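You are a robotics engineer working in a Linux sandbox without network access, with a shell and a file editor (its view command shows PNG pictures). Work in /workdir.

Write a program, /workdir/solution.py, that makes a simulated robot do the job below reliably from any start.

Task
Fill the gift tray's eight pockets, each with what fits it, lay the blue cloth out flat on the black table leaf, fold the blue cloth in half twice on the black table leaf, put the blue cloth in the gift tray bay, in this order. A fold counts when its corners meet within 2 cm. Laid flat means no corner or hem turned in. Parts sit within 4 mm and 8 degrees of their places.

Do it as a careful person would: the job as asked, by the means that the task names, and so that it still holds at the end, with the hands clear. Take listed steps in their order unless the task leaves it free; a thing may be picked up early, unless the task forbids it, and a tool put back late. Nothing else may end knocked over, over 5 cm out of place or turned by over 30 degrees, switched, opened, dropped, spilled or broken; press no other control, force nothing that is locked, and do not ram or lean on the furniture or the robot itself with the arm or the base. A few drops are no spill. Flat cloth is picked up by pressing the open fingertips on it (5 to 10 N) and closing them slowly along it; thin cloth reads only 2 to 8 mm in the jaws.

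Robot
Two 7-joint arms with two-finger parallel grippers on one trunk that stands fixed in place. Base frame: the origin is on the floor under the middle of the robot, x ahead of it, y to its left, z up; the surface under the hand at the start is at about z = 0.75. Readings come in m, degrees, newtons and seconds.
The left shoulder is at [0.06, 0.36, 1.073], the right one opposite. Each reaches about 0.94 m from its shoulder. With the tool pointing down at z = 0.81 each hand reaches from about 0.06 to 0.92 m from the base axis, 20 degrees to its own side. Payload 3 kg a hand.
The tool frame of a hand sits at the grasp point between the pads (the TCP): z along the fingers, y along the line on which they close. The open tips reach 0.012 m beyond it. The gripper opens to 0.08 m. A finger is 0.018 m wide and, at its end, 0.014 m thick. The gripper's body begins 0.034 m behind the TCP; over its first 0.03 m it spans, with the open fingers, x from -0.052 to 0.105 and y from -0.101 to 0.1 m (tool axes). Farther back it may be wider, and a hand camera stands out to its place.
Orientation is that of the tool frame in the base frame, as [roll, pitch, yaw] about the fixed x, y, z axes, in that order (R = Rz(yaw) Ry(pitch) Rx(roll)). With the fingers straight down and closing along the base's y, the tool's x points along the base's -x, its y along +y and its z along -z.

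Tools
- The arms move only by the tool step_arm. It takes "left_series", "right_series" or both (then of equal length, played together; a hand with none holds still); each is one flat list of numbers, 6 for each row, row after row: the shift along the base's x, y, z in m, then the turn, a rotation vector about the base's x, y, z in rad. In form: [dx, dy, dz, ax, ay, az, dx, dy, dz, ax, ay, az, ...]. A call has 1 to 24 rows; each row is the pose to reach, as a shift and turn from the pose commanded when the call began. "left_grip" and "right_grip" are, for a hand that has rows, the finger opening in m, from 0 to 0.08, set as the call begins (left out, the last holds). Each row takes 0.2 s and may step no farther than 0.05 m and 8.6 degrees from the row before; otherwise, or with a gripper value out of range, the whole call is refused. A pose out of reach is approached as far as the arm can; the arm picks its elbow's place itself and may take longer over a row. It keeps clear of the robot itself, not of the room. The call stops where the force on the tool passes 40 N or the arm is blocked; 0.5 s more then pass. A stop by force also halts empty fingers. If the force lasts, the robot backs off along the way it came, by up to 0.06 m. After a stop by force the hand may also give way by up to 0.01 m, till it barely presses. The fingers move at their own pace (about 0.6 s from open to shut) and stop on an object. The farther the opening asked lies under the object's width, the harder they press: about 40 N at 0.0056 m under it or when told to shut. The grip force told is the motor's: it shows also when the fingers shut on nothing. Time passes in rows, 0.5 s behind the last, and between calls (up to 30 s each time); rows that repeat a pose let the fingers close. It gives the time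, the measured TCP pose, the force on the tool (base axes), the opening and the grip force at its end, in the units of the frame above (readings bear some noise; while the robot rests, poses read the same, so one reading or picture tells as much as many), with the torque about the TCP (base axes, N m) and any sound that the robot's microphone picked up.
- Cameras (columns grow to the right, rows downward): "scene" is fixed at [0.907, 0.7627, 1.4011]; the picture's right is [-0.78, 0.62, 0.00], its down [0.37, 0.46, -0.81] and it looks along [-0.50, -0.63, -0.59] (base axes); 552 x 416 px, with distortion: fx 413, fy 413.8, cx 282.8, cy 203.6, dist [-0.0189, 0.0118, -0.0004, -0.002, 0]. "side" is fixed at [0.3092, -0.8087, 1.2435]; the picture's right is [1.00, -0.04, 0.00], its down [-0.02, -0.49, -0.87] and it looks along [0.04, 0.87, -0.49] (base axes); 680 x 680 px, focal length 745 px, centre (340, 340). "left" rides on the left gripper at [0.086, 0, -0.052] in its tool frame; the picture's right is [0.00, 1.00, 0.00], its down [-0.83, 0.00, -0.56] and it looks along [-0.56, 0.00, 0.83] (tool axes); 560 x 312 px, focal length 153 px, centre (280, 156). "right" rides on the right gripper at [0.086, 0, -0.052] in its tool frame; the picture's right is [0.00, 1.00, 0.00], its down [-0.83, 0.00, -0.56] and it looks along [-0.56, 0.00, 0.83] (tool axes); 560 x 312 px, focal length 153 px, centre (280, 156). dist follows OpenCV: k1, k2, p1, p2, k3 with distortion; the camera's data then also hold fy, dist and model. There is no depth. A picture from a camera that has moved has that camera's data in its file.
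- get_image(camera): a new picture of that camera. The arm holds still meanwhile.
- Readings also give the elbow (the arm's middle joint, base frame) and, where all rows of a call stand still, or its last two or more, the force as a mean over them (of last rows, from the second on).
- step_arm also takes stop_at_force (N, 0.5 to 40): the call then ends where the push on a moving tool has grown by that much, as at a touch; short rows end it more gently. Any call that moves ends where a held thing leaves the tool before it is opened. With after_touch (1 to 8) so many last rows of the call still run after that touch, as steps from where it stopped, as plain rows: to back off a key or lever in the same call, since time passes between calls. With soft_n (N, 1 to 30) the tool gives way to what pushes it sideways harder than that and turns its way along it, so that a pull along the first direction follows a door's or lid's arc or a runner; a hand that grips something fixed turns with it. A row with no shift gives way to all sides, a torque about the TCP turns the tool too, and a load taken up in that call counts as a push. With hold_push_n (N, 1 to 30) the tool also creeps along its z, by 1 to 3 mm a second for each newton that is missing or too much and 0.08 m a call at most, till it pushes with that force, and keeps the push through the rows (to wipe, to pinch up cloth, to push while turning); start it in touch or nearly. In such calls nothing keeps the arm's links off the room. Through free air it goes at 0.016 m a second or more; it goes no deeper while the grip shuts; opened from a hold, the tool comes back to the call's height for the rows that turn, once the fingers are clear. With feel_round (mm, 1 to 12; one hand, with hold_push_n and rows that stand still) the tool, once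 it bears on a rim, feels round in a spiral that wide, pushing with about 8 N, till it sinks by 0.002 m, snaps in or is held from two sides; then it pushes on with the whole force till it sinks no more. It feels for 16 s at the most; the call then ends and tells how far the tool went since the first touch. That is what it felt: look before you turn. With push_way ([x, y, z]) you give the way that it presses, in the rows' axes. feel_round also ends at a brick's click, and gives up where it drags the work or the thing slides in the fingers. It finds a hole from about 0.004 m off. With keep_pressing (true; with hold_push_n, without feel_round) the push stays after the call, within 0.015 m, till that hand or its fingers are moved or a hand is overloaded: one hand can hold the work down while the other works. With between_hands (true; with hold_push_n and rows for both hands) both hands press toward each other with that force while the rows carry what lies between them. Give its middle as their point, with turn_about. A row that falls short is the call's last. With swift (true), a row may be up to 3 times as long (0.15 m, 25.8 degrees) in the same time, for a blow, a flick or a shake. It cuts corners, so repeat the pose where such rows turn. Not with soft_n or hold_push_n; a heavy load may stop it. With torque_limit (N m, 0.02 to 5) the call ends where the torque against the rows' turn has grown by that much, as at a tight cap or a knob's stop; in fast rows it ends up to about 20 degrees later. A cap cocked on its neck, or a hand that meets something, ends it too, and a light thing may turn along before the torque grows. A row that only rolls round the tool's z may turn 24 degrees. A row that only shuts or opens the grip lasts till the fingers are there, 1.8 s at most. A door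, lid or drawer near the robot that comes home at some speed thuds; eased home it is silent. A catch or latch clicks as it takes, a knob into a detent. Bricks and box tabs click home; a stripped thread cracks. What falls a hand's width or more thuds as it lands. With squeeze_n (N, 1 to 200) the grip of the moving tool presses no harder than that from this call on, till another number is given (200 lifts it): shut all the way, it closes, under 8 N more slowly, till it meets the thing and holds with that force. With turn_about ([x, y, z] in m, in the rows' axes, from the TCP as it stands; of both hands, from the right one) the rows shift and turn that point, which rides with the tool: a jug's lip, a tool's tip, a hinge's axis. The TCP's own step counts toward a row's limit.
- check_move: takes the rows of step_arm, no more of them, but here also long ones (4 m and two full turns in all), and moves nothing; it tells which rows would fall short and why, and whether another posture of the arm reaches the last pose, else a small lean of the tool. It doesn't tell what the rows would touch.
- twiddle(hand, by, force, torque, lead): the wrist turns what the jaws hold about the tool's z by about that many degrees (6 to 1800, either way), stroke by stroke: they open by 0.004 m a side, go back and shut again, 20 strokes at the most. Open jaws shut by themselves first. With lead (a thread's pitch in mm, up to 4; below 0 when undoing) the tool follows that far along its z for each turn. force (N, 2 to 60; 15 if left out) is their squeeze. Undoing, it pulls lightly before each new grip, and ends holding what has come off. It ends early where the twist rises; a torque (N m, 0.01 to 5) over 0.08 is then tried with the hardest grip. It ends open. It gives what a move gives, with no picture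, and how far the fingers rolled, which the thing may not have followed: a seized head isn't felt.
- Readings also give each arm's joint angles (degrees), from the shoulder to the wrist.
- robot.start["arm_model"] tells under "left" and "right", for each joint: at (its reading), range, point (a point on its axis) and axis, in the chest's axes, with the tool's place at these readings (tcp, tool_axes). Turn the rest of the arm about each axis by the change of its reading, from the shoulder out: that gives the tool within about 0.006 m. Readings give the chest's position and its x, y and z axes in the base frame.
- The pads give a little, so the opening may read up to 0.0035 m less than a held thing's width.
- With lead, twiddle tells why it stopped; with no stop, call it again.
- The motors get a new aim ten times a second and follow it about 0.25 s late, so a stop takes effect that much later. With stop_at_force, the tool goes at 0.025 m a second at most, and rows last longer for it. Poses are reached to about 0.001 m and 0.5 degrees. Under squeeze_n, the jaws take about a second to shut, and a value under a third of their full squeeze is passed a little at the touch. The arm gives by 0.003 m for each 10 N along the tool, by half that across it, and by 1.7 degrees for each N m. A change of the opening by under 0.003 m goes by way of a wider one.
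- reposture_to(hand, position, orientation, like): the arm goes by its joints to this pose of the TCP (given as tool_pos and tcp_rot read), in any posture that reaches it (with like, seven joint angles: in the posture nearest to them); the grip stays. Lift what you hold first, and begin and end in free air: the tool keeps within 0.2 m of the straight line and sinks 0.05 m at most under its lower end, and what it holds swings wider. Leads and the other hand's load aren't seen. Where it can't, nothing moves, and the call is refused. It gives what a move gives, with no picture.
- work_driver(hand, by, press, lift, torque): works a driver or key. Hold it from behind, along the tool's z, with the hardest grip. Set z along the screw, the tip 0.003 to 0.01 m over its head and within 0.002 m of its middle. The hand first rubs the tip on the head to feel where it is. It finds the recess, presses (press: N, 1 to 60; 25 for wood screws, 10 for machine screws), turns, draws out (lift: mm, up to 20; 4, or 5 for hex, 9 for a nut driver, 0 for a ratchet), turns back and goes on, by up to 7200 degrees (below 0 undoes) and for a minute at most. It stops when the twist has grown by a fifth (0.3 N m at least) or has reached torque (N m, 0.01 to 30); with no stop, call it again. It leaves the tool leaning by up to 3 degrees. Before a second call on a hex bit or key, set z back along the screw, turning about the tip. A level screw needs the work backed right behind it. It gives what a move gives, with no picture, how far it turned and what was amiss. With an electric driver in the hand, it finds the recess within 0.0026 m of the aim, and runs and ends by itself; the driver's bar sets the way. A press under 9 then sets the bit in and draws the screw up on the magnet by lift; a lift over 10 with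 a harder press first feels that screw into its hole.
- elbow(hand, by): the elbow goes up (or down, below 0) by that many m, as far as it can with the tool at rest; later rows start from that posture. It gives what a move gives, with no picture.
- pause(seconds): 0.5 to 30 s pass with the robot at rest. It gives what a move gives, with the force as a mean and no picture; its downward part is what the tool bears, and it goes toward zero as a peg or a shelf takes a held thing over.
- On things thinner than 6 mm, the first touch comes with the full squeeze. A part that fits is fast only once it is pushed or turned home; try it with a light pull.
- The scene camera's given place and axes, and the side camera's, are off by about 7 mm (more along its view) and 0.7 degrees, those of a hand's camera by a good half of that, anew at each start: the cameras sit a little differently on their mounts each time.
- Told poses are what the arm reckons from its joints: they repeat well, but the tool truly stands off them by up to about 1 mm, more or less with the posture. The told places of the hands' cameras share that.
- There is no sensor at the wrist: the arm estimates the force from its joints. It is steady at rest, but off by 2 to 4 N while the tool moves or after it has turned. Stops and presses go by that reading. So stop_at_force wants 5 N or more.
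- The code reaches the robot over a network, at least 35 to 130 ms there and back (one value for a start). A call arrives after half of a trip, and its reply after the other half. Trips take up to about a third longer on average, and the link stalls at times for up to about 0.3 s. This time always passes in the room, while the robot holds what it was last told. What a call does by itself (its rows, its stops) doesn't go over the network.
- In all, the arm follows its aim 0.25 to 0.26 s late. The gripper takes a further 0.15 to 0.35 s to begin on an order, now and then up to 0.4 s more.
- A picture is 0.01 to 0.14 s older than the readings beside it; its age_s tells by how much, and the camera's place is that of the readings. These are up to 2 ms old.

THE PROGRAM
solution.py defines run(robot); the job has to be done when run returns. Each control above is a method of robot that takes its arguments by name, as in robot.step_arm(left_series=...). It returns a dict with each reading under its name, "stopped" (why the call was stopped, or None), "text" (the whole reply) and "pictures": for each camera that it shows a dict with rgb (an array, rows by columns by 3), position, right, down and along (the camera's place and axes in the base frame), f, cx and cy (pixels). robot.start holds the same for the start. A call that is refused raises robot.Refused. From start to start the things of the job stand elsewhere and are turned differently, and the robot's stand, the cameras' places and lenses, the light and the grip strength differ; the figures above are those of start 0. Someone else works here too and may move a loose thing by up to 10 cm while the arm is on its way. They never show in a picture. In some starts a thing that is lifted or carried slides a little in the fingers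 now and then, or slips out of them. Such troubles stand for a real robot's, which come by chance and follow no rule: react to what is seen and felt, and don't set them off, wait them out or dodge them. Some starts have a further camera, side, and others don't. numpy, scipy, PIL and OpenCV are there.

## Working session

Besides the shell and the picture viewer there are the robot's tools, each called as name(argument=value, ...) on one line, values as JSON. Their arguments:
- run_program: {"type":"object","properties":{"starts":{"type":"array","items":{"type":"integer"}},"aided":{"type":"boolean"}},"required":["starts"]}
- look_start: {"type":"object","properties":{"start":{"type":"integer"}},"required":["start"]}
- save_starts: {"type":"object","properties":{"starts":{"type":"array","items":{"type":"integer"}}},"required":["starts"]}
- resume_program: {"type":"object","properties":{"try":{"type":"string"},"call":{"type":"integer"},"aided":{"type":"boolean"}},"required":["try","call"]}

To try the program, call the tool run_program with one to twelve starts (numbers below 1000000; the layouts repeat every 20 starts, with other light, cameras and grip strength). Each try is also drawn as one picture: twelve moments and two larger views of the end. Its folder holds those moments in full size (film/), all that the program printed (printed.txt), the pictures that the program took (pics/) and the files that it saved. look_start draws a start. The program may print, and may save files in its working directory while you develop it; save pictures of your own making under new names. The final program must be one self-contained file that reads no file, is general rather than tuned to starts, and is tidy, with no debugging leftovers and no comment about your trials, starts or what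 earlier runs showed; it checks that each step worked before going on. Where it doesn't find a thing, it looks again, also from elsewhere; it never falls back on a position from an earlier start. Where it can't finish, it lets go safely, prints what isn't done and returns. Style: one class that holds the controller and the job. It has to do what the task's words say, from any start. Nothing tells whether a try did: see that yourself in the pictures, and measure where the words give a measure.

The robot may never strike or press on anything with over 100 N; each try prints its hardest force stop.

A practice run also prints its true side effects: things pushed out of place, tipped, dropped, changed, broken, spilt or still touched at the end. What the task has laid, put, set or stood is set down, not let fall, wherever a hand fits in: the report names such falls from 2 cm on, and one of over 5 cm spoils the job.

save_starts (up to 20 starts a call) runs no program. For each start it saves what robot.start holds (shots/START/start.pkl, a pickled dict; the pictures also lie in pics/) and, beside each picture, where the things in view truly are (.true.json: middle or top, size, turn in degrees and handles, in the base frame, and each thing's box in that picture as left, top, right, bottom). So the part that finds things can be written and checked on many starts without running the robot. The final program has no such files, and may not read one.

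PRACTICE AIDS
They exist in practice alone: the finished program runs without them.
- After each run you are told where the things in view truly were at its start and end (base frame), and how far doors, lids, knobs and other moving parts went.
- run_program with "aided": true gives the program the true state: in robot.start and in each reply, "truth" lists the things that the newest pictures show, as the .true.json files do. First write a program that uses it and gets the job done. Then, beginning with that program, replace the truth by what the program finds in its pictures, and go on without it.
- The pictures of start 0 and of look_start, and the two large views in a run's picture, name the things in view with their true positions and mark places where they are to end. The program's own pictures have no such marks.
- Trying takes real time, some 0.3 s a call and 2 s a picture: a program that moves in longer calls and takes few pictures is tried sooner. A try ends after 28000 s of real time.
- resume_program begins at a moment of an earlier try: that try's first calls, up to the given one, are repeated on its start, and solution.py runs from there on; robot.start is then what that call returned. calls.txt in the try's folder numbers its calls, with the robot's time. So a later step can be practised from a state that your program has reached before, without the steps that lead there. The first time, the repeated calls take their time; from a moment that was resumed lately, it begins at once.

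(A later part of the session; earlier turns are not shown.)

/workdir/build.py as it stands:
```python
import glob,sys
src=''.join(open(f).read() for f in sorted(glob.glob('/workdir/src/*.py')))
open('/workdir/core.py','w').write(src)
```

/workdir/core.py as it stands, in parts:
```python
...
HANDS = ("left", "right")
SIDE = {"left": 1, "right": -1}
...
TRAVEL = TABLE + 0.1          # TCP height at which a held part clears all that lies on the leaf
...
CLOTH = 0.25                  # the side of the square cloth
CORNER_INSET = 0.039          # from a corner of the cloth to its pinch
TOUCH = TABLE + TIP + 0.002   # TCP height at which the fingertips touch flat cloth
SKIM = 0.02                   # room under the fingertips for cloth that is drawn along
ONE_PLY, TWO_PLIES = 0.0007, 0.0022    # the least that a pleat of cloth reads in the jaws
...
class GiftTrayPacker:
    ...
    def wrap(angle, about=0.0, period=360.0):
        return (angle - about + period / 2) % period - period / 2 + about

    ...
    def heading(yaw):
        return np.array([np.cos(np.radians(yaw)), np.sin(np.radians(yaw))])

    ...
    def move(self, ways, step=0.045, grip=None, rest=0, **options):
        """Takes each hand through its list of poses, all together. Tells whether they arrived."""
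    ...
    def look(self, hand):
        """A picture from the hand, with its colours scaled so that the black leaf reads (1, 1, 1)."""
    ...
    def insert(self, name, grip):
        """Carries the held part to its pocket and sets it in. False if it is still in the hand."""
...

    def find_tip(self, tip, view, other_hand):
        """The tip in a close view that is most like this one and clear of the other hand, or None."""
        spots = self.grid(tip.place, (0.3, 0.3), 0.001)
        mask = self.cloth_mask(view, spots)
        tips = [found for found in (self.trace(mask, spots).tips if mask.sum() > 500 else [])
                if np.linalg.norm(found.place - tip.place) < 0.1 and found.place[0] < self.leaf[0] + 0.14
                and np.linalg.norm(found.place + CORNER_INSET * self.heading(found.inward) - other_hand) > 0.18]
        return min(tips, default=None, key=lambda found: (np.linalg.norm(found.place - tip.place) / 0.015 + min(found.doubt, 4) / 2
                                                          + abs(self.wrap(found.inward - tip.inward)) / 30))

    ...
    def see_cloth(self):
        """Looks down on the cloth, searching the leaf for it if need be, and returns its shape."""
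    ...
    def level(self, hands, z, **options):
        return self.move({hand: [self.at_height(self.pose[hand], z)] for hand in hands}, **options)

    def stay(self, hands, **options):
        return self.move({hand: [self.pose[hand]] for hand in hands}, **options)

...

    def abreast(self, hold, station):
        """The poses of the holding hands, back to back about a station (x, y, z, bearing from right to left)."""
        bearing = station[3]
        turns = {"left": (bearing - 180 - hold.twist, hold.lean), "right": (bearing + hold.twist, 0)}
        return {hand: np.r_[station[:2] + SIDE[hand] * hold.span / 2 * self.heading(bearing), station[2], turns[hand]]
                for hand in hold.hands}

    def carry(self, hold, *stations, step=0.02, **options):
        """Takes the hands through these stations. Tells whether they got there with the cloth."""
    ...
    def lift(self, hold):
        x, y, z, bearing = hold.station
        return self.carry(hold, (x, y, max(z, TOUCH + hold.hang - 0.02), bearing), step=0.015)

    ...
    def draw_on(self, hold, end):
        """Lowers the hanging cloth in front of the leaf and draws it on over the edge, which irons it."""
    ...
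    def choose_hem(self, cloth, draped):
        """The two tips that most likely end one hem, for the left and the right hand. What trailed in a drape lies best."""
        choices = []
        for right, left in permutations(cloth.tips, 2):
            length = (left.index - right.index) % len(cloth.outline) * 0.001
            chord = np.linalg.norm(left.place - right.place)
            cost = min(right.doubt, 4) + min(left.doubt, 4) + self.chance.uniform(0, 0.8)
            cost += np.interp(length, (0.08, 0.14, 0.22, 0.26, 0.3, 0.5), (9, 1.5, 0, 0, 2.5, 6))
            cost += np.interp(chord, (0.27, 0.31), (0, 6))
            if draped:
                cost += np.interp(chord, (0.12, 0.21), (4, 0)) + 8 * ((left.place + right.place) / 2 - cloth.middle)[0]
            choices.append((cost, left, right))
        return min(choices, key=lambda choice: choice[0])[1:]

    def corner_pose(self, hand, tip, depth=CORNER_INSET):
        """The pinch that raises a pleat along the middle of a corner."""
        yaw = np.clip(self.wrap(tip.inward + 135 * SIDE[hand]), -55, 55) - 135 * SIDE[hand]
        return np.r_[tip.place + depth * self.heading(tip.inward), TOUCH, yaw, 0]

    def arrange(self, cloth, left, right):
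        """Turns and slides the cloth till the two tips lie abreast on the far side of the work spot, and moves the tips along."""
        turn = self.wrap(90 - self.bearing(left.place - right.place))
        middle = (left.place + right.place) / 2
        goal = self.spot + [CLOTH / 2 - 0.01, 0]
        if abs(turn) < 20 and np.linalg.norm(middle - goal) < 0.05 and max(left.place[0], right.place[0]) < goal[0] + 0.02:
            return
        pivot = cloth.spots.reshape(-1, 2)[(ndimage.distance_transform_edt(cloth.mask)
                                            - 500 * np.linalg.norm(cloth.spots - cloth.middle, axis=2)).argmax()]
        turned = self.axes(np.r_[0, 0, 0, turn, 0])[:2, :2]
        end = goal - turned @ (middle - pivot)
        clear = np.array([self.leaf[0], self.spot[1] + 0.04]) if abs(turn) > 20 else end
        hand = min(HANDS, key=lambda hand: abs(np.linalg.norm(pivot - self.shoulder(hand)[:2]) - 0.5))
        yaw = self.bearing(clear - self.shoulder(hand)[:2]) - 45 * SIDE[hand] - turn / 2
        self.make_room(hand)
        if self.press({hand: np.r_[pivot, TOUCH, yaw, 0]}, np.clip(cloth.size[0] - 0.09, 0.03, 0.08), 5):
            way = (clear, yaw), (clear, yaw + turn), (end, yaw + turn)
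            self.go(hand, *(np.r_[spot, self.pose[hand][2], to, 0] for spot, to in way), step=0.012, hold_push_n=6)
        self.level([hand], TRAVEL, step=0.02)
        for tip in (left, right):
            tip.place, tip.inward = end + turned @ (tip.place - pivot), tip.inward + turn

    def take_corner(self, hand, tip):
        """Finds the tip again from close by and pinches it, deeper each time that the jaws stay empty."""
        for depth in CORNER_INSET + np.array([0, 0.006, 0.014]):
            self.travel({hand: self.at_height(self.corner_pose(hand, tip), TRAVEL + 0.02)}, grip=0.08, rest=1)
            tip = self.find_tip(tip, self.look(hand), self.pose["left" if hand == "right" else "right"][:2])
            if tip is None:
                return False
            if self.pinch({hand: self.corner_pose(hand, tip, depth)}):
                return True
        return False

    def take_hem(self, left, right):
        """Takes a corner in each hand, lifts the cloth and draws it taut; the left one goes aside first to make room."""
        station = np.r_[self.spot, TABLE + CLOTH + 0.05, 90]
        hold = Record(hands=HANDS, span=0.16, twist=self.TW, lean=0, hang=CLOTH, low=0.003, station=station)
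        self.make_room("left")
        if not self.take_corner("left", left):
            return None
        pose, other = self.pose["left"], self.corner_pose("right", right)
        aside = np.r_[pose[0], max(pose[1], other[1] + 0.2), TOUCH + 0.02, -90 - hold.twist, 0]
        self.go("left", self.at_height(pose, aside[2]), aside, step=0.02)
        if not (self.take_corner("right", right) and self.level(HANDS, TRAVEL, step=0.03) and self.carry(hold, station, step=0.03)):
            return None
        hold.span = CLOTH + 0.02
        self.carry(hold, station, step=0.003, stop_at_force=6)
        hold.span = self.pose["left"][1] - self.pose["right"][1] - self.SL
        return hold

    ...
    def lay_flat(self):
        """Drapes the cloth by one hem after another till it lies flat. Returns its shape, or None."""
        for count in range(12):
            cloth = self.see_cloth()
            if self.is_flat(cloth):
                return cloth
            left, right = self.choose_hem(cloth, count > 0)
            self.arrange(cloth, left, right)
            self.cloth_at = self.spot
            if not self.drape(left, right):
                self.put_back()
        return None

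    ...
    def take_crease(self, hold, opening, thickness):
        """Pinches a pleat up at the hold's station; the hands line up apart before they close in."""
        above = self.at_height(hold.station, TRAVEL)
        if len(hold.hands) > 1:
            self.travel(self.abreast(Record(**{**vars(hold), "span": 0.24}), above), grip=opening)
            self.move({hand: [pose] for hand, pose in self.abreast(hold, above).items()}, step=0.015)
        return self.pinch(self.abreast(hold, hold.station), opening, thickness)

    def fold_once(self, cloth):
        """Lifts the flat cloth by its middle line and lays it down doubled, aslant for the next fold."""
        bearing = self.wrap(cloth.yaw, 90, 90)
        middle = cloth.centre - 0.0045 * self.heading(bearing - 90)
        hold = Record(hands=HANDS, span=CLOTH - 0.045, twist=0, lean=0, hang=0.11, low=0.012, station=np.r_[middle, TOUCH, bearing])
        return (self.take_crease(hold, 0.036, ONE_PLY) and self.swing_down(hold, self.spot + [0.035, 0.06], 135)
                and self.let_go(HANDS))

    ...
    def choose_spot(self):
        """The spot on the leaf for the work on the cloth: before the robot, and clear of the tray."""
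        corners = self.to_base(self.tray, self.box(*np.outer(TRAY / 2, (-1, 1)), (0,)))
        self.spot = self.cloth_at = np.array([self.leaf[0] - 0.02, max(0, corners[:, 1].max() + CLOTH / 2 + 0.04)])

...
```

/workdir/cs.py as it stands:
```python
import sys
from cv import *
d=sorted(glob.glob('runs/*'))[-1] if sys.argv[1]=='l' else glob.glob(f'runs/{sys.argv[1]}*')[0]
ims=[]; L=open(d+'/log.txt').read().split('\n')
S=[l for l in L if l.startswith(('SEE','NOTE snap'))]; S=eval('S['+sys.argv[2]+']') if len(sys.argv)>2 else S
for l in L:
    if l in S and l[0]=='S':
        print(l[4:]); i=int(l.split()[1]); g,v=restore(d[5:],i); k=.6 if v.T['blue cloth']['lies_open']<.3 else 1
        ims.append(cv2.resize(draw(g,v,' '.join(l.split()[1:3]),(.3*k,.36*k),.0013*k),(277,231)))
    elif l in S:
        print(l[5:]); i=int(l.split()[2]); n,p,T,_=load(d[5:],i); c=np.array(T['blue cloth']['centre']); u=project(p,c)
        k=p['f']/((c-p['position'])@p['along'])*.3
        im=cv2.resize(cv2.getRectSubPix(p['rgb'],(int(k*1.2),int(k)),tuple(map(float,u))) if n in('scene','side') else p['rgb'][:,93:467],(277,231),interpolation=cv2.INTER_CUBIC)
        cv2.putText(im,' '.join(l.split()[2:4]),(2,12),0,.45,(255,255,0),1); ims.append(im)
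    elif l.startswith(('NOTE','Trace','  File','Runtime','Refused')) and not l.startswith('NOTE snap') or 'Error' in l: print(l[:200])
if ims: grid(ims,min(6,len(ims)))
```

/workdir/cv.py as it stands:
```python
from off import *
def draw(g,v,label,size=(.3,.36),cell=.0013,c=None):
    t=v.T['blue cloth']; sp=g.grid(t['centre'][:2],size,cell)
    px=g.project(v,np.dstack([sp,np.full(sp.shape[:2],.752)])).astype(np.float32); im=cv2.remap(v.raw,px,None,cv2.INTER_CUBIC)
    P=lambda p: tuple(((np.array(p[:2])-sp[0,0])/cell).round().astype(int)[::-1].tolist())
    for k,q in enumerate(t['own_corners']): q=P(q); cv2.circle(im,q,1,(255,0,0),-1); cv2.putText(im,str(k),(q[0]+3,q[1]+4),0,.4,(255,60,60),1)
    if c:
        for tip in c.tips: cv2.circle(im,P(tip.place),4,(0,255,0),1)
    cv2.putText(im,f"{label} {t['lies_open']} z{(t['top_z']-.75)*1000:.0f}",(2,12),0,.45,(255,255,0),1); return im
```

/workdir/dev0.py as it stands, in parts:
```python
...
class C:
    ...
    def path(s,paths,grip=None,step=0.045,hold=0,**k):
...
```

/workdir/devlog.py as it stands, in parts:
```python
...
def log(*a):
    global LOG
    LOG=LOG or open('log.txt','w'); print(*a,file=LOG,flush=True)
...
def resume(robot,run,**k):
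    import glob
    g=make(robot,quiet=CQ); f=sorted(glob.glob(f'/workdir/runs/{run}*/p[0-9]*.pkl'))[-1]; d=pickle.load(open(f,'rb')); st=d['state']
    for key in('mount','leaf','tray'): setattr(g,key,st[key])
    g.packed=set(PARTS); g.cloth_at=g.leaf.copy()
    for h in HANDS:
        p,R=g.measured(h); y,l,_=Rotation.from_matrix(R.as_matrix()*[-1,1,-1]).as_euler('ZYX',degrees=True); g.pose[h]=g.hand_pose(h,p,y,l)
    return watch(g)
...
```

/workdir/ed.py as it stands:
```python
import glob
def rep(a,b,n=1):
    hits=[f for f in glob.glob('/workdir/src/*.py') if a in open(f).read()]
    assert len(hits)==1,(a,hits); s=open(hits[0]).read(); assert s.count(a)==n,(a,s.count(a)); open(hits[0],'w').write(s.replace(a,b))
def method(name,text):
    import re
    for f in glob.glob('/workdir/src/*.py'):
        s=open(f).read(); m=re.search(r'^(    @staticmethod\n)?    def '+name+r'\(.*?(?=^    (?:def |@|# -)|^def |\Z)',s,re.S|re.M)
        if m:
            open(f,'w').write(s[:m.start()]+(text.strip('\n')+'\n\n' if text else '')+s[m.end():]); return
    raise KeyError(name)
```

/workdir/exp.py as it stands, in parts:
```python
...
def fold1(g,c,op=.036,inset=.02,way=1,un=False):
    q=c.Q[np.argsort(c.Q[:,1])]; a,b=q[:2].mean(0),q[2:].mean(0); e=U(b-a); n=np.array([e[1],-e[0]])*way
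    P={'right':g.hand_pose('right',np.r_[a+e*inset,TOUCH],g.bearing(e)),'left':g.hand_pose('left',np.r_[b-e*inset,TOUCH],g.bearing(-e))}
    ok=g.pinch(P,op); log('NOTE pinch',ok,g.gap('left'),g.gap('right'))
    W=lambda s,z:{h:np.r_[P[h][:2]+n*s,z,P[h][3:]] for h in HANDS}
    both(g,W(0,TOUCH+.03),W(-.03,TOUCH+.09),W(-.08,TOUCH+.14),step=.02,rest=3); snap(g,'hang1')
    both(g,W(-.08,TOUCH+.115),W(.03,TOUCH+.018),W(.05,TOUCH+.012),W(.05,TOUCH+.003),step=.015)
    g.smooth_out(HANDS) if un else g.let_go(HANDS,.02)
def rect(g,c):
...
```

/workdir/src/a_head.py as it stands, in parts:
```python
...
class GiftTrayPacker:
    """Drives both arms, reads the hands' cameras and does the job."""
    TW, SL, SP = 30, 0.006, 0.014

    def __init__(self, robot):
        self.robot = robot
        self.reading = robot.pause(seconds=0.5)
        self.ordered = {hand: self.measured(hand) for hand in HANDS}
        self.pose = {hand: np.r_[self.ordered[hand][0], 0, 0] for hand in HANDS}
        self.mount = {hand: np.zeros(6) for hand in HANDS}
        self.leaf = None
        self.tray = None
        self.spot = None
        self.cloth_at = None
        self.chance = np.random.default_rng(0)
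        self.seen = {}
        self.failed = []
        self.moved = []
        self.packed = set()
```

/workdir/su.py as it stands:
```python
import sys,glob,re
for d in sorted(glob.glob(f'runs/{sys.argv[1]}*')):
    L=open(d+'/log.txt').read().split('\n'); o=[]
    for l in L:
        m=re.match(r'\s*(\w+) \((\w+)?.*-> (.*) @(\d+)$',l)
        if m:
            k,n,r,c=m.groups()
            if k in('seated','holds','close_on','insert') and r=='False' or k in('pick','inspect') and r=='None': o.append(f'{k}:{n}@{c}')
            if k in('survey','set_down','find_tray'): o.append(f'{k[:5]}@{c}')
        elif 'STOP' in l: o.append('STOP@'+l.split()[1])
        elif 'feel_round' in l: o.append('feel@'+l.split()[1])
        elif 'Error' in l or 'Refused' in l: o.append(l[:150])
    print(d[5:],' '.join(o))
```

View /workdir/tmp/a.png

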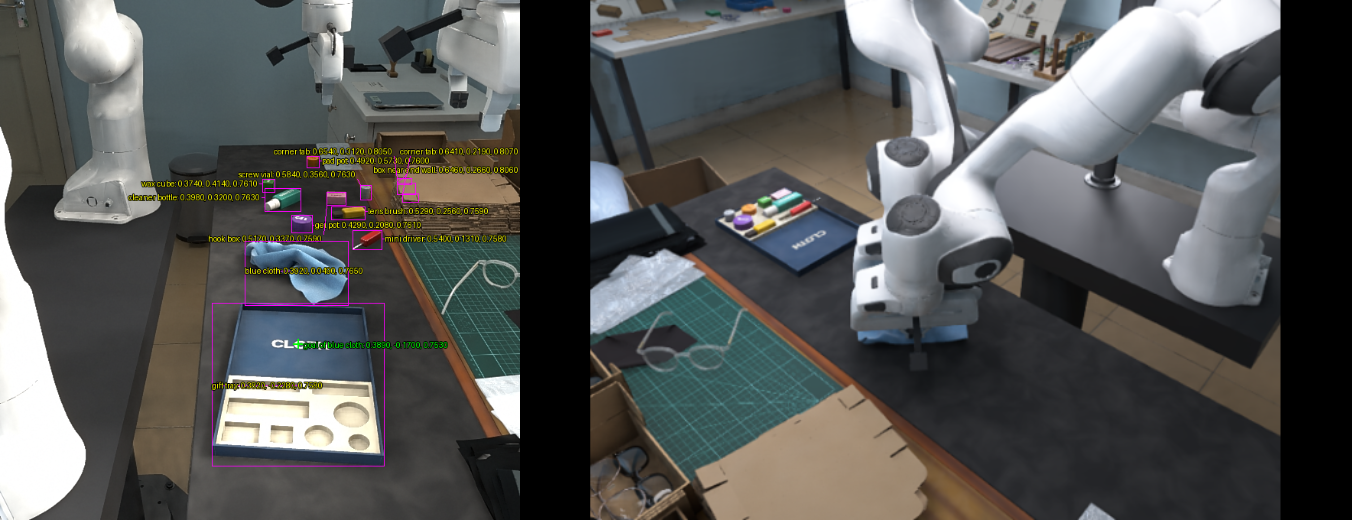

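```bash
cd /workdir && cat > tmp/e1.py <<'EOF'
import sys; sys.path.insert(0,'/workdir')
from ed import *
method('abreast','''
    def abreast(self, hold, station):
        """The poses of the holding hands, back to back about a station (x, y, z, bearing from right to left)."""
        bearing = station[3]
        return {hand: np.r_[station[:2] + SIDE[hand] * hold.span / 2 * self.heading(bearing), station[2],
                            (bearing - 180, hold.lean) if hand == "left" else (bearing, 0)] for hand in hold.hands}
''')
rep(" twist=0,","",3)
method('corner_pose','')
method('take_corner','')
method('take_hem','''
    def take_hem(self, tips):
        """Pinches both tips, deeper each time that a hand stays empty. Returns the hold, or None."""
        for depth in CORNER_INSET + np.array([0, 0.005, 0.012]):
            cloth = self.see_cloth()
            tips = [self.find_tip(cloth, tip) for tip in tips]
            left, right = (tip.place + depth * self.heading(tip.inward) for tip in tips)
            station = np.r_[(left + right) / 2, TOUCH, self.bearing(left - right)]
            hold = Record(hands=HANDS, span=max(np.linalg.norm(left - right), 0.112), lean=0, hang=CLOTH, low=SKIM, station=station)
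            if abs(station[3] - 90) > 40 or max(left[0], right[0]) > self.leaf[0] + 0.095:
                return None
            if self.take_crease(hold, 0.04, ONE_PLY):
                return hold
        return None
''')
method('drape','''
    def drape(self, tips):
        """Lifts the cloth by two tips, draws it taut between them and lays it out on the work spot. The hands land
        with a step backward, so that the hem ahead of them is not dragged under."""
        hold = self.take_hem(tips)
        if not (hold and self.lift(hold) and self.carry(hold, np.r_[self.spot, hold.station[2] + 0.04, 90])):
            return False
        hold.span = CLOTH
        self.carry(hold, hold.station, step=0.004, stop_at_force=6)
        hold.span = self.pose["left"][1] - self.pose["right"][1] - self.SL
        end = self.spot + [0.1, 0]
        return (self.draw_on(hold, end) and self.carry(hold, np.r_[end - [self.BK, 0], TOUCH + 0.002, 90], step=0.006)
                and self.smooth_out(HANDS, draw=self.DR))
''')
method('smooth_out','''
    def smooth_out(self, hands, opening=0.042, draw=0.0):
        """Lets go by opening the fingers while they press, which undoes the pleat, and draws the cloth ahead."""
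        self.stay(hands, rest=2, hold_push_n=5)
        self.stay(hands, rest=1, hold_push_n=5, grip=opening)
        if draw:
            self.move({hand: [self.pose[hand] + [draw, 0, 0, 0, 0]] for hand in hands}, step=0.006, hold_push_n=5)
        self.level(hands, TRAVEL, step=0.02)
        return True
''')
rep("""            left, right = self.choose_hem(cloth, count > 0)
            self.arrange(cloth, left, right)
            self.cloth_at = self.spot
            if not self.drape(left, right):""","""            tips = self.choose_hem(cloth, count > 0)
            self.arrange(cloth, *tips)
            if not self.drape(tips):""")
rep("""        self.level([hand], TRAVEL, step=0.02)
        for tip""","""        self.level([hand], TRAVEL, step=0.02)
        self.cloth_at = end
        for tip""")
rep("""            cost += np.interp(chord, (0.27, 0.31), (0, 6))
            if draped:
                cost += np.interp(chord, (0.12, 0.21), (4, 0)) + 8 * ((left.place + right.place) / 2 - cloth.middle)[0]
""","""            cost += np.interp(chord, (0.12, 0.15, 0.21, 0.27, 0.31), (9, 1.5, 0, 0, 6))
            cost += 8 * draped * ((left.place + right.place) / 2 - cloth.middle)[0]
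""")
rep("(0.08, 0.14, 0.22, 0.26, 0.3, 0.5), (9, 1.5, 0, 0, 2.5, 6)","(0.26, 0.3, 0.5), (0, 2.5, 6)")
rep("goal = self.spot + [CLOTH / 2 - 0.01, 0]","goal = self.spot + [CLOTH / 2 - 0.02, 0]")
method('find_tip','''
    def find_tip(self, cloth, tip):
        """The tip of the cloth that is most like this one from an earlier look."""
        return min(cloth.tips, key=lambda found: (np.linalg.norm(found.place - tip.place) / 0.015 + min(found.doubt, 4) / 2
                                                  + abs(self.wrap(found.inward - tip.inward)) / 30))
''')
rep("TW, SL, SP = 30, 0.006, 0.014","BK, SL, DR = 0.025, 0.008, 0.03")
rep("""        if len(hold.hands) > 1:
""","""        if len(hold.hands) > 1 and hold.span < 0.18:
""")
EOF
python3 tmp/e1.py && python3 build.py && cat > solution.py <<'EOF'
import sys; sys.path.insert(0,'/workdir')
from exp import *
def run(robot):
    g=resume(robot,'022'); g.choose_spot()
    try:
        for i in range(2):
            c=g.see_cloth(); t=g.choose_hem(c,i>0); g.arrange(c,*t)
            if not g.drape(t): break
        else: g.see_cloth()
    except Exception: log(traceback.format_exc()); print('EXC')
EOF
```

```text
(no output)
```

resume_program(try="028_start32", call=336, aided=true)

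```text
start 32: the program ran to its end; ended at 725 s after 64 calls; force stops 0; side effects: none; picture: runs/044_start32/film.png
truly, at the start (base frame, m): gift tray middle [0.501, -0.36, 0.758], turned 4.0 degrees; cleaner bottle middle [0.574, 0.398, 0.763], turned -68.0 degrees; mini driver middle [0.422, 0.249, 0.758], turned 171.0 degrees; lens brush middle [0.559, 0.121, 0.759], turned 51.0 degrees; gel pot middle [0.525, 0.209, 0.761], turned -134.0 degrees; pad pot middle [0.589, 0.215, 0.76], turned 103.0 degrees; screw vial middle [0.674, 0.18, 0.763], turned -15.0 degrees; hook box middle [0.663, 0.254, 0.759], turned 111.0 degrees; wax cube middle [0.402, 0.418, 0.761], turned 31.0 degrees; blue cloth middle [0.502, -0.055, 0.764], its own corners [[0.474, 0.041, 0.751], [0.483, -0.073, 0.752], [0.484, -0.156, 0.751], [0.592, 0.008, 0.751]], 34% lying open; black table leaf top [0.518, 0.0, 0.75], turned -90.0 degrees; gift tray bay top [0.497, -0.301, 0.753], turned 4.0 degrees; box near end wall middle [0.746, 0.166, 0.806], turned to 3.0 degrees (shut 0.0, open 90.0); box near end wall middle [0.745, 0.164, 0.803], turned to 0.0 degrees (shut 0.0, open 90.0); corner tab middle [0.741, 0.119, 0.807], turned to 5.0 degrees (shut 0.0, open 90.0); corner tab middle [0.754, 0.212, 0.805], turned to 0.0 degrees (shut 0.0, open 90.0)
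truly, at the end (base frame, m): gift tray middle [0.501, -0.365, 0.758], turned 2.0 degrees; cleaner bottle middle [0.467, -0.442, 0.767], turned 2.0 degrees; mini driver middle [0.429, -0.404, 0.766], turned -179.0 degrees; lens brush middle [0.553, -0.4, 0.763], turned 2.0 degrees; gel pot middle [0.566, -0.443, 0.765], turned -57.0 degrees; pad pot middle [0.528, -0.48, 0.764], turned 91.0 degrees; screw vial middle [0.572, -0.484, 0.767], turned -27.0 degrees; hook box middle [0.442, -0.483, 0.763], turned 2.0 degrees; wax cube middle [0.487, -0.482, 0.765], turned 2.0 degrees; blue cloth middle [0.548, 0.002, 0.751], its own corners [[0.435, 0.128, 0.751], [0.438, -0.12, 0.751], [0.63, -0.117, 0.766], [0.634, 0.12, 0.757]], 80% lying open; black table leaf top [0.518, 0.0, 0.75], turned -90.0 degrees; gift tray bay top [0.499, -0.306, 0.753], turned 2.0 degrees; corner tab middle [0.741, 0.119, 0.807], turned to 5.0 degrees (shut 0.0, open 90.0); corner tab middle [0.741, 0.116, 0.804], turned to 0.0 degrees (shut 0.0, open 90.0); box near end wall middle [0.746, 0.166, 0.806], turned to 3.0 degrees (shut 0.0, open 90.0); left temple arm middle [0.75, -0.159, 0.779], turned to -0.0 degrees (shut 85.0, open 0.0)
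truly, parts that move: box near end wall turns from 0 (shut) to 90 (open) degrees: 3 at the start, 3 to 3 on the way, 3 at the end; box near end wall turns from 0 (shut) to 90 (open) degrees: 0 at the start, 0 to 0 on the way, 0 at the end; corner tab turns from 0 (shut) to 90 (open) degrees: 5 at the start, 0 to 5 on the way, 5 at the end; corner tab turns from 0 (shut) to 90 (open) degrees: 0 at the start, 0 to 0 on the way, 0 at the end; box near end wall turns from 0 (shut) to 90 (open) degrees: 3 at the start, 3 to 3 on the way, 3 at the end; left temple arm turns from 85 (shut) to 0 (open) degrees: -0 at the start, -0 to -0 on the way, -0 at the end
```

```bash
cd /workdir; python3 cs.py l
```

```text
0 FLAT @4 0.97 0.98 [247,253] 0.98 z8 [244,236,245,243] 1:0.0 2:0.9 3:0.5 0:0.0
NOTE hem 1 0
1 FLAT @15 0.98 0.97 [247,254] 0.97 z8 [242,232,246,243] 3:0.6 0:0.0 1:0.2 2:2.0
NOTE held 0.189 [0.002, 0.0019] @20
2 ? @35 0.84 0.83 [214,257] 0.94 z19 [243,212,244,196] 3:0.7 0:0.8 1:0.1 2:0.8
NOTE hem 3 2
3 ? @44 0.88 0.88 [237,256] 0.9 z22 [246,233,246,182] 1:0.1 2:0.9 3:0.7 0:3.2
NOTE held 0.194 [0.002, 0.0019] @49
4 ? @64 0.8 0.81 [207,254] 0.96 z16 [248,193,237,199] 1:0.1 2:0.0 3:0.7 0:0.1
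```

View /workdir/tmp/a.png

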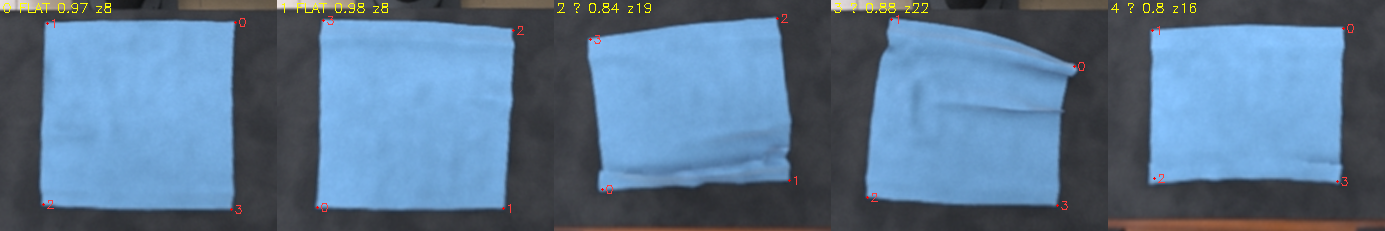

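```bash
cd /workdir && cat src/f_parts.py
```

```text
    # ------------------------------------------------------------------ the parts

    def seat(self, name, turn=0.0):
        """The pose of the part's body in its pocket, turned by that much against the tray."""
        part = PARTS[name]
        spot = part.pocket - self.heading(turn) * (part.nose or (0,))[0] / 2
        return np.r_[self.to_base(self.tray, np.r_[spot, TRAY_FLOOR]), self.tray[3] + turn, 0]

    def holding_pose(self, hand, name, pose, grip):
        """Where the hand is when it holds the part, lying at that pose, by its top."""
        z = pose[2] + PARTS[name].body[2] - GRIP_DEPTH + self.heading(abs(grip.lean)) @ (TIP, 0.005)
        return self.hand_pose(hand, np.r_[pose[:2], z], pose[3] + grip.turn, grip.lean)

    def grip_strain(self, hand, name, pose, grip):
        held = self.holding_pose(hand, name, pose, grip)
        return max(self.strain(hand, held), self.strain(hand, held + HOVER))

    def clutter(self, name, pose, view):
        """The spots round a part where the fingers would meet the cloth or another part."""
        spots = self.grid(pose[:2], (0.14, 0.14), 0.002)
        colours = [CLOTH_COLOUR] + [part.colour for other, part in PARTS.items() if other != name]
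        chart = self.chart(view, np.max([self.likeness(view, colour) for colour in colours], 0), spots, TABLE + 0.015)
        return spots[(chart > 0.6) & (self.outside(spots, pose, PARTS[name].body, pose[3]) > 0.002)]

    def grips(self, hand, name, pose, clutter):
        """The ways in which that hand can pick the part up, each with a cost."""
        part = PARTS[name]
        for turn, lean in product(range(0, 360, 180 if part.nose else 90 if part.turns else 15), LEANS):
            grip = Record(hand=hand, turn=turn, lean=lean, width=part.body[1 - turn // 90 % 2])
            strain = self.grip_strain(hand, name, pose, grip)
            if strain < 1:
                yaw = pose[3] + turn
                crowd = np.clip(0.004 - self.outside(clutter, pose, (0.018, grip.width + 0.042), yaw), 0, 0.008).sum()
                palm = self.to_base(np.r_[pose[:3], yaw, 0], self.box((-0.06, 0.03), (-0.1, 0.1), (0,)))
                beyond = max(0, palm[:, 0].max() - self.leaf[0] - LEAF[0] / 2 - 0.03)
                grip.cost = 4 * strain + abs(lean) / 10 + 20 * crowd + 60 * beyond + abs(self.wrap(yaw, 20) - 20) / 400
                grip.cost += sum(0.7 for failed in self.failed if failed[:2] == (name, hand) and abs(self.wrap(failed[2] - yaw)) < 40)
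                yield grip

    def seats(self, name, grip):
        """The turns against the tray with which the right hand can set the part in, each after its cost."""
        part = PARTS[name]
        for jaws, half in product(part.jaws, (0, 180)):
            turn = (jaws + half - grip.turn) % 360
            strain = self.grip_strain("right", name, self.seat(name, turn), grip)
            if strain < 1 and (not part.turns or turn % (360 // part.turns) == 0):
                yield 4 * strain + 0.3 * (jaws != part.jaws[0]) + 2 * bool(part.nose and turn), turn

    def plan_grip(self, name, pose, clutter):
        """The best grip: one that takes the part to its pocket, or one that first moves it to a better spot."""
        least = min((cost + abs(lean) / 10 for turn, lean in product(range(0, 360, 90), LEANS)
                     for cost, _ in self.seats(name, Record(turn=turn, lean=lean))), default=0)
        plans = []
        for hand in HANDS:
            for grip in self.grips(hand, name, pose, clutter):
                ways = [(least + 1.2, None)] + (list(self.seats(name, grip)) if hand == "right" else [])
                plans += [Record(**{**vars(grip), "cost": grip.cost + cost, "seat": turn}) for cost, turn in ways]
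        direct = [plan for plan in plans if plan.seat is not None and self.moved.count(name) > 1]
        return min(direct or plans, key=lambda plan: plan.cost, default=None)

    def inspect(self, name, hand, yaw):
        """Looks down on where the part was seen. Returns its pose and the view, or None."""
        self.make_room(hand)
        for _ in range(3):
            self.travel({hand: self.lookout(hand, self.seen[name], 0.18, yaw)}, grip=0.08, rest=1)
            view = self.look(hand)
            pose, score = self.spot_part(name, view, self.seen[name][:2], (0.3, 0.3))
            if score < 0.5:
                break
            moved = np.linalg.norm(pose[:2] - self.seen[name][:2])
            self.seen[name] = pose
            if moved < 0.03:
                pose = self.point_nose(name, self.fit_part(name, [view], pose)[0], view)
                return pose, view
        del self.seen[name]
        return None

    def pick(self, name):
        """Picks the part up. Returns the grip, or None if the hand is still empty."""
        grip, view = self.plan_grip(name, self.seen[name], np.zeros((0, 2))), None
        for _ in range(2):
            if grip and (view is None or view.hand != grip.hand):
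                found = self.inspect(name, grip.hand, np.clip(self.wrap(self.seen[name][3] + grip.turn), -45, 90))
                if not found:
                    return None
                pose, view = found
                if grip.hand == "left" and not self.mount["left"].any():
                    self.calibrate_left(name, pose)
                    pose = self.fit_part(name, [view], pose, reaches=(7, 4, 2))[0]
                grip = self.plan_grip(name, pose, self.clutter(name, pose, view))
        if not grip or view.hand != grip.hand:
            del self.seen[name]
            return None
        above = self.holding_pose(grip.hand, name, pose, grip) + HOVER
        if self.travel({grip.hand: above}, grip=grip.width + 0.014, rest=1):
            pose = self.measure(name, pose, [view, self.look(grip.hand)])
            if pose is not None and self.close_on(name, pose, grip):
                return grip
        self.failed.append((name, grip.hand, above[3]))
        return None

    def measure(self, name, pose, views):
        """The part's exact pose from a view from above and a slanting one; None if they disagree."""
        on_leaf, share = self.fit_part(name, views, self.at_height(pose, TABLE + 0.001))
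        if share < 0.7:
            seeds = [pose, np.r_[self.spot_part(name, views[1], pose[:2], (0.14, 0.14))[0][:3], pose[3:]]]
            raised, better = self.fit_part(name, views, pose, (0.01, 0.01, 0.03, 10, 15), seeds=seeds, reaches=(6, 4, 3, 2))
            if better > 0.6 and TABLE + 0.002 < raised[2] < TABLE + 0.035:
                return raised
        return self.at_height(on_leaf, TABLE) if share > 0.55 else None

    def close_on(self, name, pose, grip):
        """Goes down on the part, shuts the fingers, notes how it lies between them, and lifts."""
        hand, held = grip.hand, self.holding_pose(grip.hand, name, pose, grip)
        held[3] = self.wrap(held[3], self.pose[hand][3])
        if self.lower(hand, held + HOVER / 3) and self.lower(hand, held, step=0.005, stop_at_force=9):
            self.go(hand, grip=0, squeeze_n=200)
            grip.pose, grip.tool = pose, np.r_[self.measured(hand)[0], self.pose[hand][3:]]
            grip.sight = self.sight(name, grip, self.look(hand))
            if grip.sight is not None and abs(grip.sight) < 0.005:
                return self.go(hand, held + HOVER / 2, step=0.007) or self.go(hand, held + HOVER)
            self.go(hand, grip=grip.width + 0.014)
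        self.go(hand, self.at_height(self.pose[hand], TRAVEL))
        return False

    def carried(self, grip):
        """The pose of the held part if it has not slid."""
        now = np.r_[self.measured(grip.hand)[0], self.pose[grip.hand][3:]]
        return np.r_[self.to_base(now, self.to_own(grip.tool, grip.pose[:3]) * [1, 0, 1]), now[3] - grip.turn, 0]

    def sight(self, name, grip, view):
        """How far the held part seems shifted from where it should be; None if it is gone."""
        if abs(self.gap(grip.hand) + 0.0015 - grip.width) > 0.003:
            return None
        expected = self.carried(grip)
        pose, share = self.fit_part(name, [view], expected, (0.005, 0.005, 0, 0, 0), reaches=(7, 4, 2.5))
        return (pose - expected)[:2] @ self.heading(self.pose[grip.hand][3]) if share > 0.4 else None

    def holds(self, name, grip, view):
        """Whether the part is still in the fingers the way it was gripped."""
        sight = self.sight(name, grip, view)
        return sight is not None and abs(sight - grip.sight) < 0.003

    def free_spot(self, hand):
        """A bare spot on the leaf that both hands reach."""
        self.travel({hand: np.r_[self.in_reach(hand, np.array([self.leaf[0], 0.12])), TABLE + 0.22, 0, self.pose[hand][4]]})
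        view, spots = self.look(hand), self.grid((self.leaf[0], 0.1), (0.4, 0.8), 0.004)
        room = 0.004 * ndimage.distance_transform_edt(self.chart(view, self.bare(view), spots, TABLE) > 0.5)
        far = np.max([np.linalg.norm(spots - self.shoulder(h)[:2], axis=2) for h in HANDS], 0)
        score = np.minimum(room, 0.075) - 0.05 * far - np.maximum(far - 0.73, 0)
        return spots.reshape(-1, 2)[score.argmax()]

    def set_down(self, name, grip):
        """Sets the held part on a bare spot, turned so that the right hand can pack it from there."""
        hand, spot = grip.hand, self.free_spot(grip.hand)
        poses = [np.r_[spot, TABLE, self.tray[3] + turn, 0] for turn in (0, 180, 90, 270)]
        pose = min(poses, key=lambda at: round(self.grip_strain(hand, name, at, grip), 1))
        held = self.holding_pose(hand, name, pose, grip)
        self.travel({hand: held + HOVER / 2})
        self.go(hand, held - HOVER / 40, step=0.004, stop_at_force=6)
        self.go(hand, grip=grip.width + 0.014)
        self.go(hand, self.at_height(self.pose[hand], TRAVEL))
        self.seen[name] = pose
        self.moved.append(name)

    def insert(self, name, grip):
        """Carries the held part to its pocket and sets it in. False if it is still in the hand."""
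        hand = grip.hand
        for _ in range(3):
            held = self.holding_pose(hand, name, self.seat(name, grip.seat), grip)
            if not self.travel({hand: held + HOVER}, rest=1):
                return False
            view = self.look(hand)
            if not self.holds(name, grip, view):
                return False
            pose, share = self.fit_tray([view], self.tray, self.solids(name, self.carried(grip)), reaches=(4, 2))
            if share > 0.65:
                self.tray = pose
                break
            self.find_tray()
        else:
            return False
        goal = self.holding_pose(hand, name, self.seat(name, grip.seat), grip)
        goal[3] = self.wrap(goal[3], held[3])
        goal[:2] -= self.carried(grip)[:2] - self.measured(hand)[0][:2]
        if not self.sink(name, goal):
            return False
        self.go(hand, grip=grip.width + 0.006)
        self.go(hand, self.pose[hand] + HOVER / 2, held + HOVER, rest=1)
        return True

    def sink(self, name, goal):
        """Lowers the held part into its pocket, feeling round for it if the part lands on the rim."""
        hand, over = "right", goal[2] + FOAM_TOP - TRAY_FLOOR + 0.003
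        tips = self.heading(abs(goal[4])) @ (TIP, 0.009) + 0.0012
        lowest = max(goal[2], TABLE + tips + (FOAM_TOP if PARTS[name].nose else TRAY_RIM))
        for shift in ((0, 0), (2, 0), (-2, 0), (0, 1.5), (0, -1.5), (4, 0), (-4, 0), (2, 1.5), (-2, -1.5)):
            if not self.settle(hand, np.r_[self.to_base(goal, np.r_[shift, 0] / 1000)[:2], over, goal[3:]]):
                return False
            for _ in range(2):
                self.lower(hand, self.at_height(self.pose[hand], lowest), step=0.002, stop_at_force=6)
                if self.measured(hand)[0][2] < lowest + 0.0012:
                    return True
            if self.measured(hand)[0][2] < goal[2] + 0.004 and not PARTS[name].nose:
                return True
            self.go(hand, self.at_height(self.pose[hand], over))
        return False

    def seated(self, name, view):
        """Whether the view from above shows the part in its pocket."""
        part = PARTS[name]
        for turn in (0, 180) if part.nose else (0,):
            seat = self.seat(name, turn)
            pose, share = self.fit_part(name, [view], seat, (0.005, 0.005, 0, 5, 0), FOAM_TOP - TRAY_FLOOR, reaches=(2,))
            patch, z = self.grid(seat[:2], (0.016, 0.016), 0.002), seat[2] + part.body[2]
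            colour = self.likeness(view, part.colour)
            if name in ("hook box", "screw vial"):
                colour = self.likeness(view, ((90, 375), (0, 0.45), (1.2, 2)))
            if (share > 0.5 and self.chart(view, colour, patch, z).mean() > 0.3
                    and np.linalg.norm((pose - seat)[:2]) < 0.0035 and abs(pose[3] - seat[3]) < 6
                    and self.point_nose(name, seat, view)[3] == seat[3]):
                return True
        return False

    def check_pockets(self, names):
        """Looks down on the foam and notes which of these parts sit in their pockets."""
        self.make_room("right")
        doubted = set(names)
        self.packed |= doubted
        for attempt in range(3):
            spot = np.multiply(PARTS[min(doubted)].pocket, attempt > 0) + [0, np.mean(FOAM_Y) * (attempt == 0)]
            self.travel({"right": self.lookout("right", self.to_base(self.tray, np.r_[spot, 0]), 0.165 + 0.01 * attempt)}, rest=1)
            view = self.look("right")
            pose = self.spot_tray(view, self.tray)
            if pose is None or self.fit_tray([view], pose, reaches=(2,))[1] < 0.55:
                self.find_tray()
                continue
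            self.tray = pose
            doubted = {name for name in doubted if not self.seated(name, view)}
            if not doubted:
                break
        self.packed -= doubted

    def pack(self, name):
        """One try at bringing the part nearer to its pocket or into it."""
        grip = self.pick(name)
        if not grip:
            return
        del self.seen[name]
        if grip.seat is not None and self.insert(name, grip):
            self.check_pockets([name])
        elif self.gap(grip.hand) > 0.008:
            self.set_down(name, grip)

    def fill_pockets(self):
        surveys = 0
        for name in PARTS:
            for _ in range(8):
                if name not in self.seen:
                    self.survey(surveys)
                    surveys += 1
                if name in self.seen:
                    self.pack(name)
                if name in self.packed:
                    break
```

```bash
cd /workdir && python3 su.py 041 | cut -c1-420
```

```text
041_start20 find_@6 surve@20 pick:lens@49 STOP@66 set_d@68 STOP@103 set_d@105 STOP@140 set_d@142 STOP@157 STOP@158 set_d@179 STOP@196 STOP@214 set_d@216 STOP@247 insert:gel@247 surve@253 STOP@267 STOP@293 STOP@300 STOP@301 STOP@304 STOP@305 STOP@308 STOP@309 STOP@312 STOP@313 STOP@317 STOP@318 STOP@324 STOP@325 STOP@329 STOP@330 STOP@336 STOP@337 insert:cleaner@338 STOP@342 set_d@344 inspect:cleaner@346 pick:cleaner@
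041_start30 find_@6 surve@20 close_on:mini@35 pick:mini@35 STOP@50 set_d@52 STOP@70 STOP@88 set_d@90 STOP@107 STOP@125 STOP@144 set_d@146 STOP@163 STOP@164 holds:screw@179 insert:screw@179 STOP@183 set_d@185 STOP@238 set_d@240 STOP@279 STOP@280 STOP@286 STOP@287 STOP@293 STOP@294 STOP@300 STOP@301 STOP@306 STOP@307 STOP@310 STOP@311 STOP@317 STOP@318 STOP@327 STOP@328 insert:cleaner@329 STOP@333 set_d@335 STOP@350
041_start37 find_@6 surve@20 STOP@36 STOP@37 STOP@43 pick:hook@80 STOP@94 set_d@96 STOP@150 set_d@152 STOP@166 set_d@222 STOP@237 STOP@287 STOP@363 STOP@372 STOP@388 STOP@417 STOP@421
041_start41 find_@6 surve@20 set_d@42 STOP@76 set_d@78 pick:hook@105 STOP@117 set_d@122 STOP@161 set_d@163 STOP@203 set_d@205 STOP@224 STOP@225 STOP@246 set_d@248 STOP@286 set_d@288 STOP@307 STOP@308 STOP@314 STOP@315 STOP@321 STOP@322 STOP@325 STOP@326 STOP@332 STOP@333 STOP@338 STOP@339 STOP@344 STOP@345 STOP@348 STOP@349 STOP@355 STOP@356 insert:gel@357 STOP@362 set_d@364 pick:gel@368 STOP@384 set_d@405 STOP@421 S
041_start46 find_@6 surve@20 STOP@40 set_d@42 STOP@66 close_on:lens@67 pick:lens@67 STOP@83 STOP@118 STOP@136 set_d@138 pick:pad@161 pick:pad@164 pick:pad@167 pick:pad@172 pick:pad@175 pick:pad@180 pick:pad@183 pick:pad@186 STOP@201 set_d@203 STOP@217 STOP@236 set_d@238 STOP@253 STOP@477
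041_start59 find_@6 surve@20 STOP@57 STOP@58 STOP@71 STOP@72 set_d@121 pick:screw@145 STOP@160 set_d@162 STOP@176 STOP@194 set_d@196 holds:cleaner@251 insert:cleaner@251 set_d@257
```

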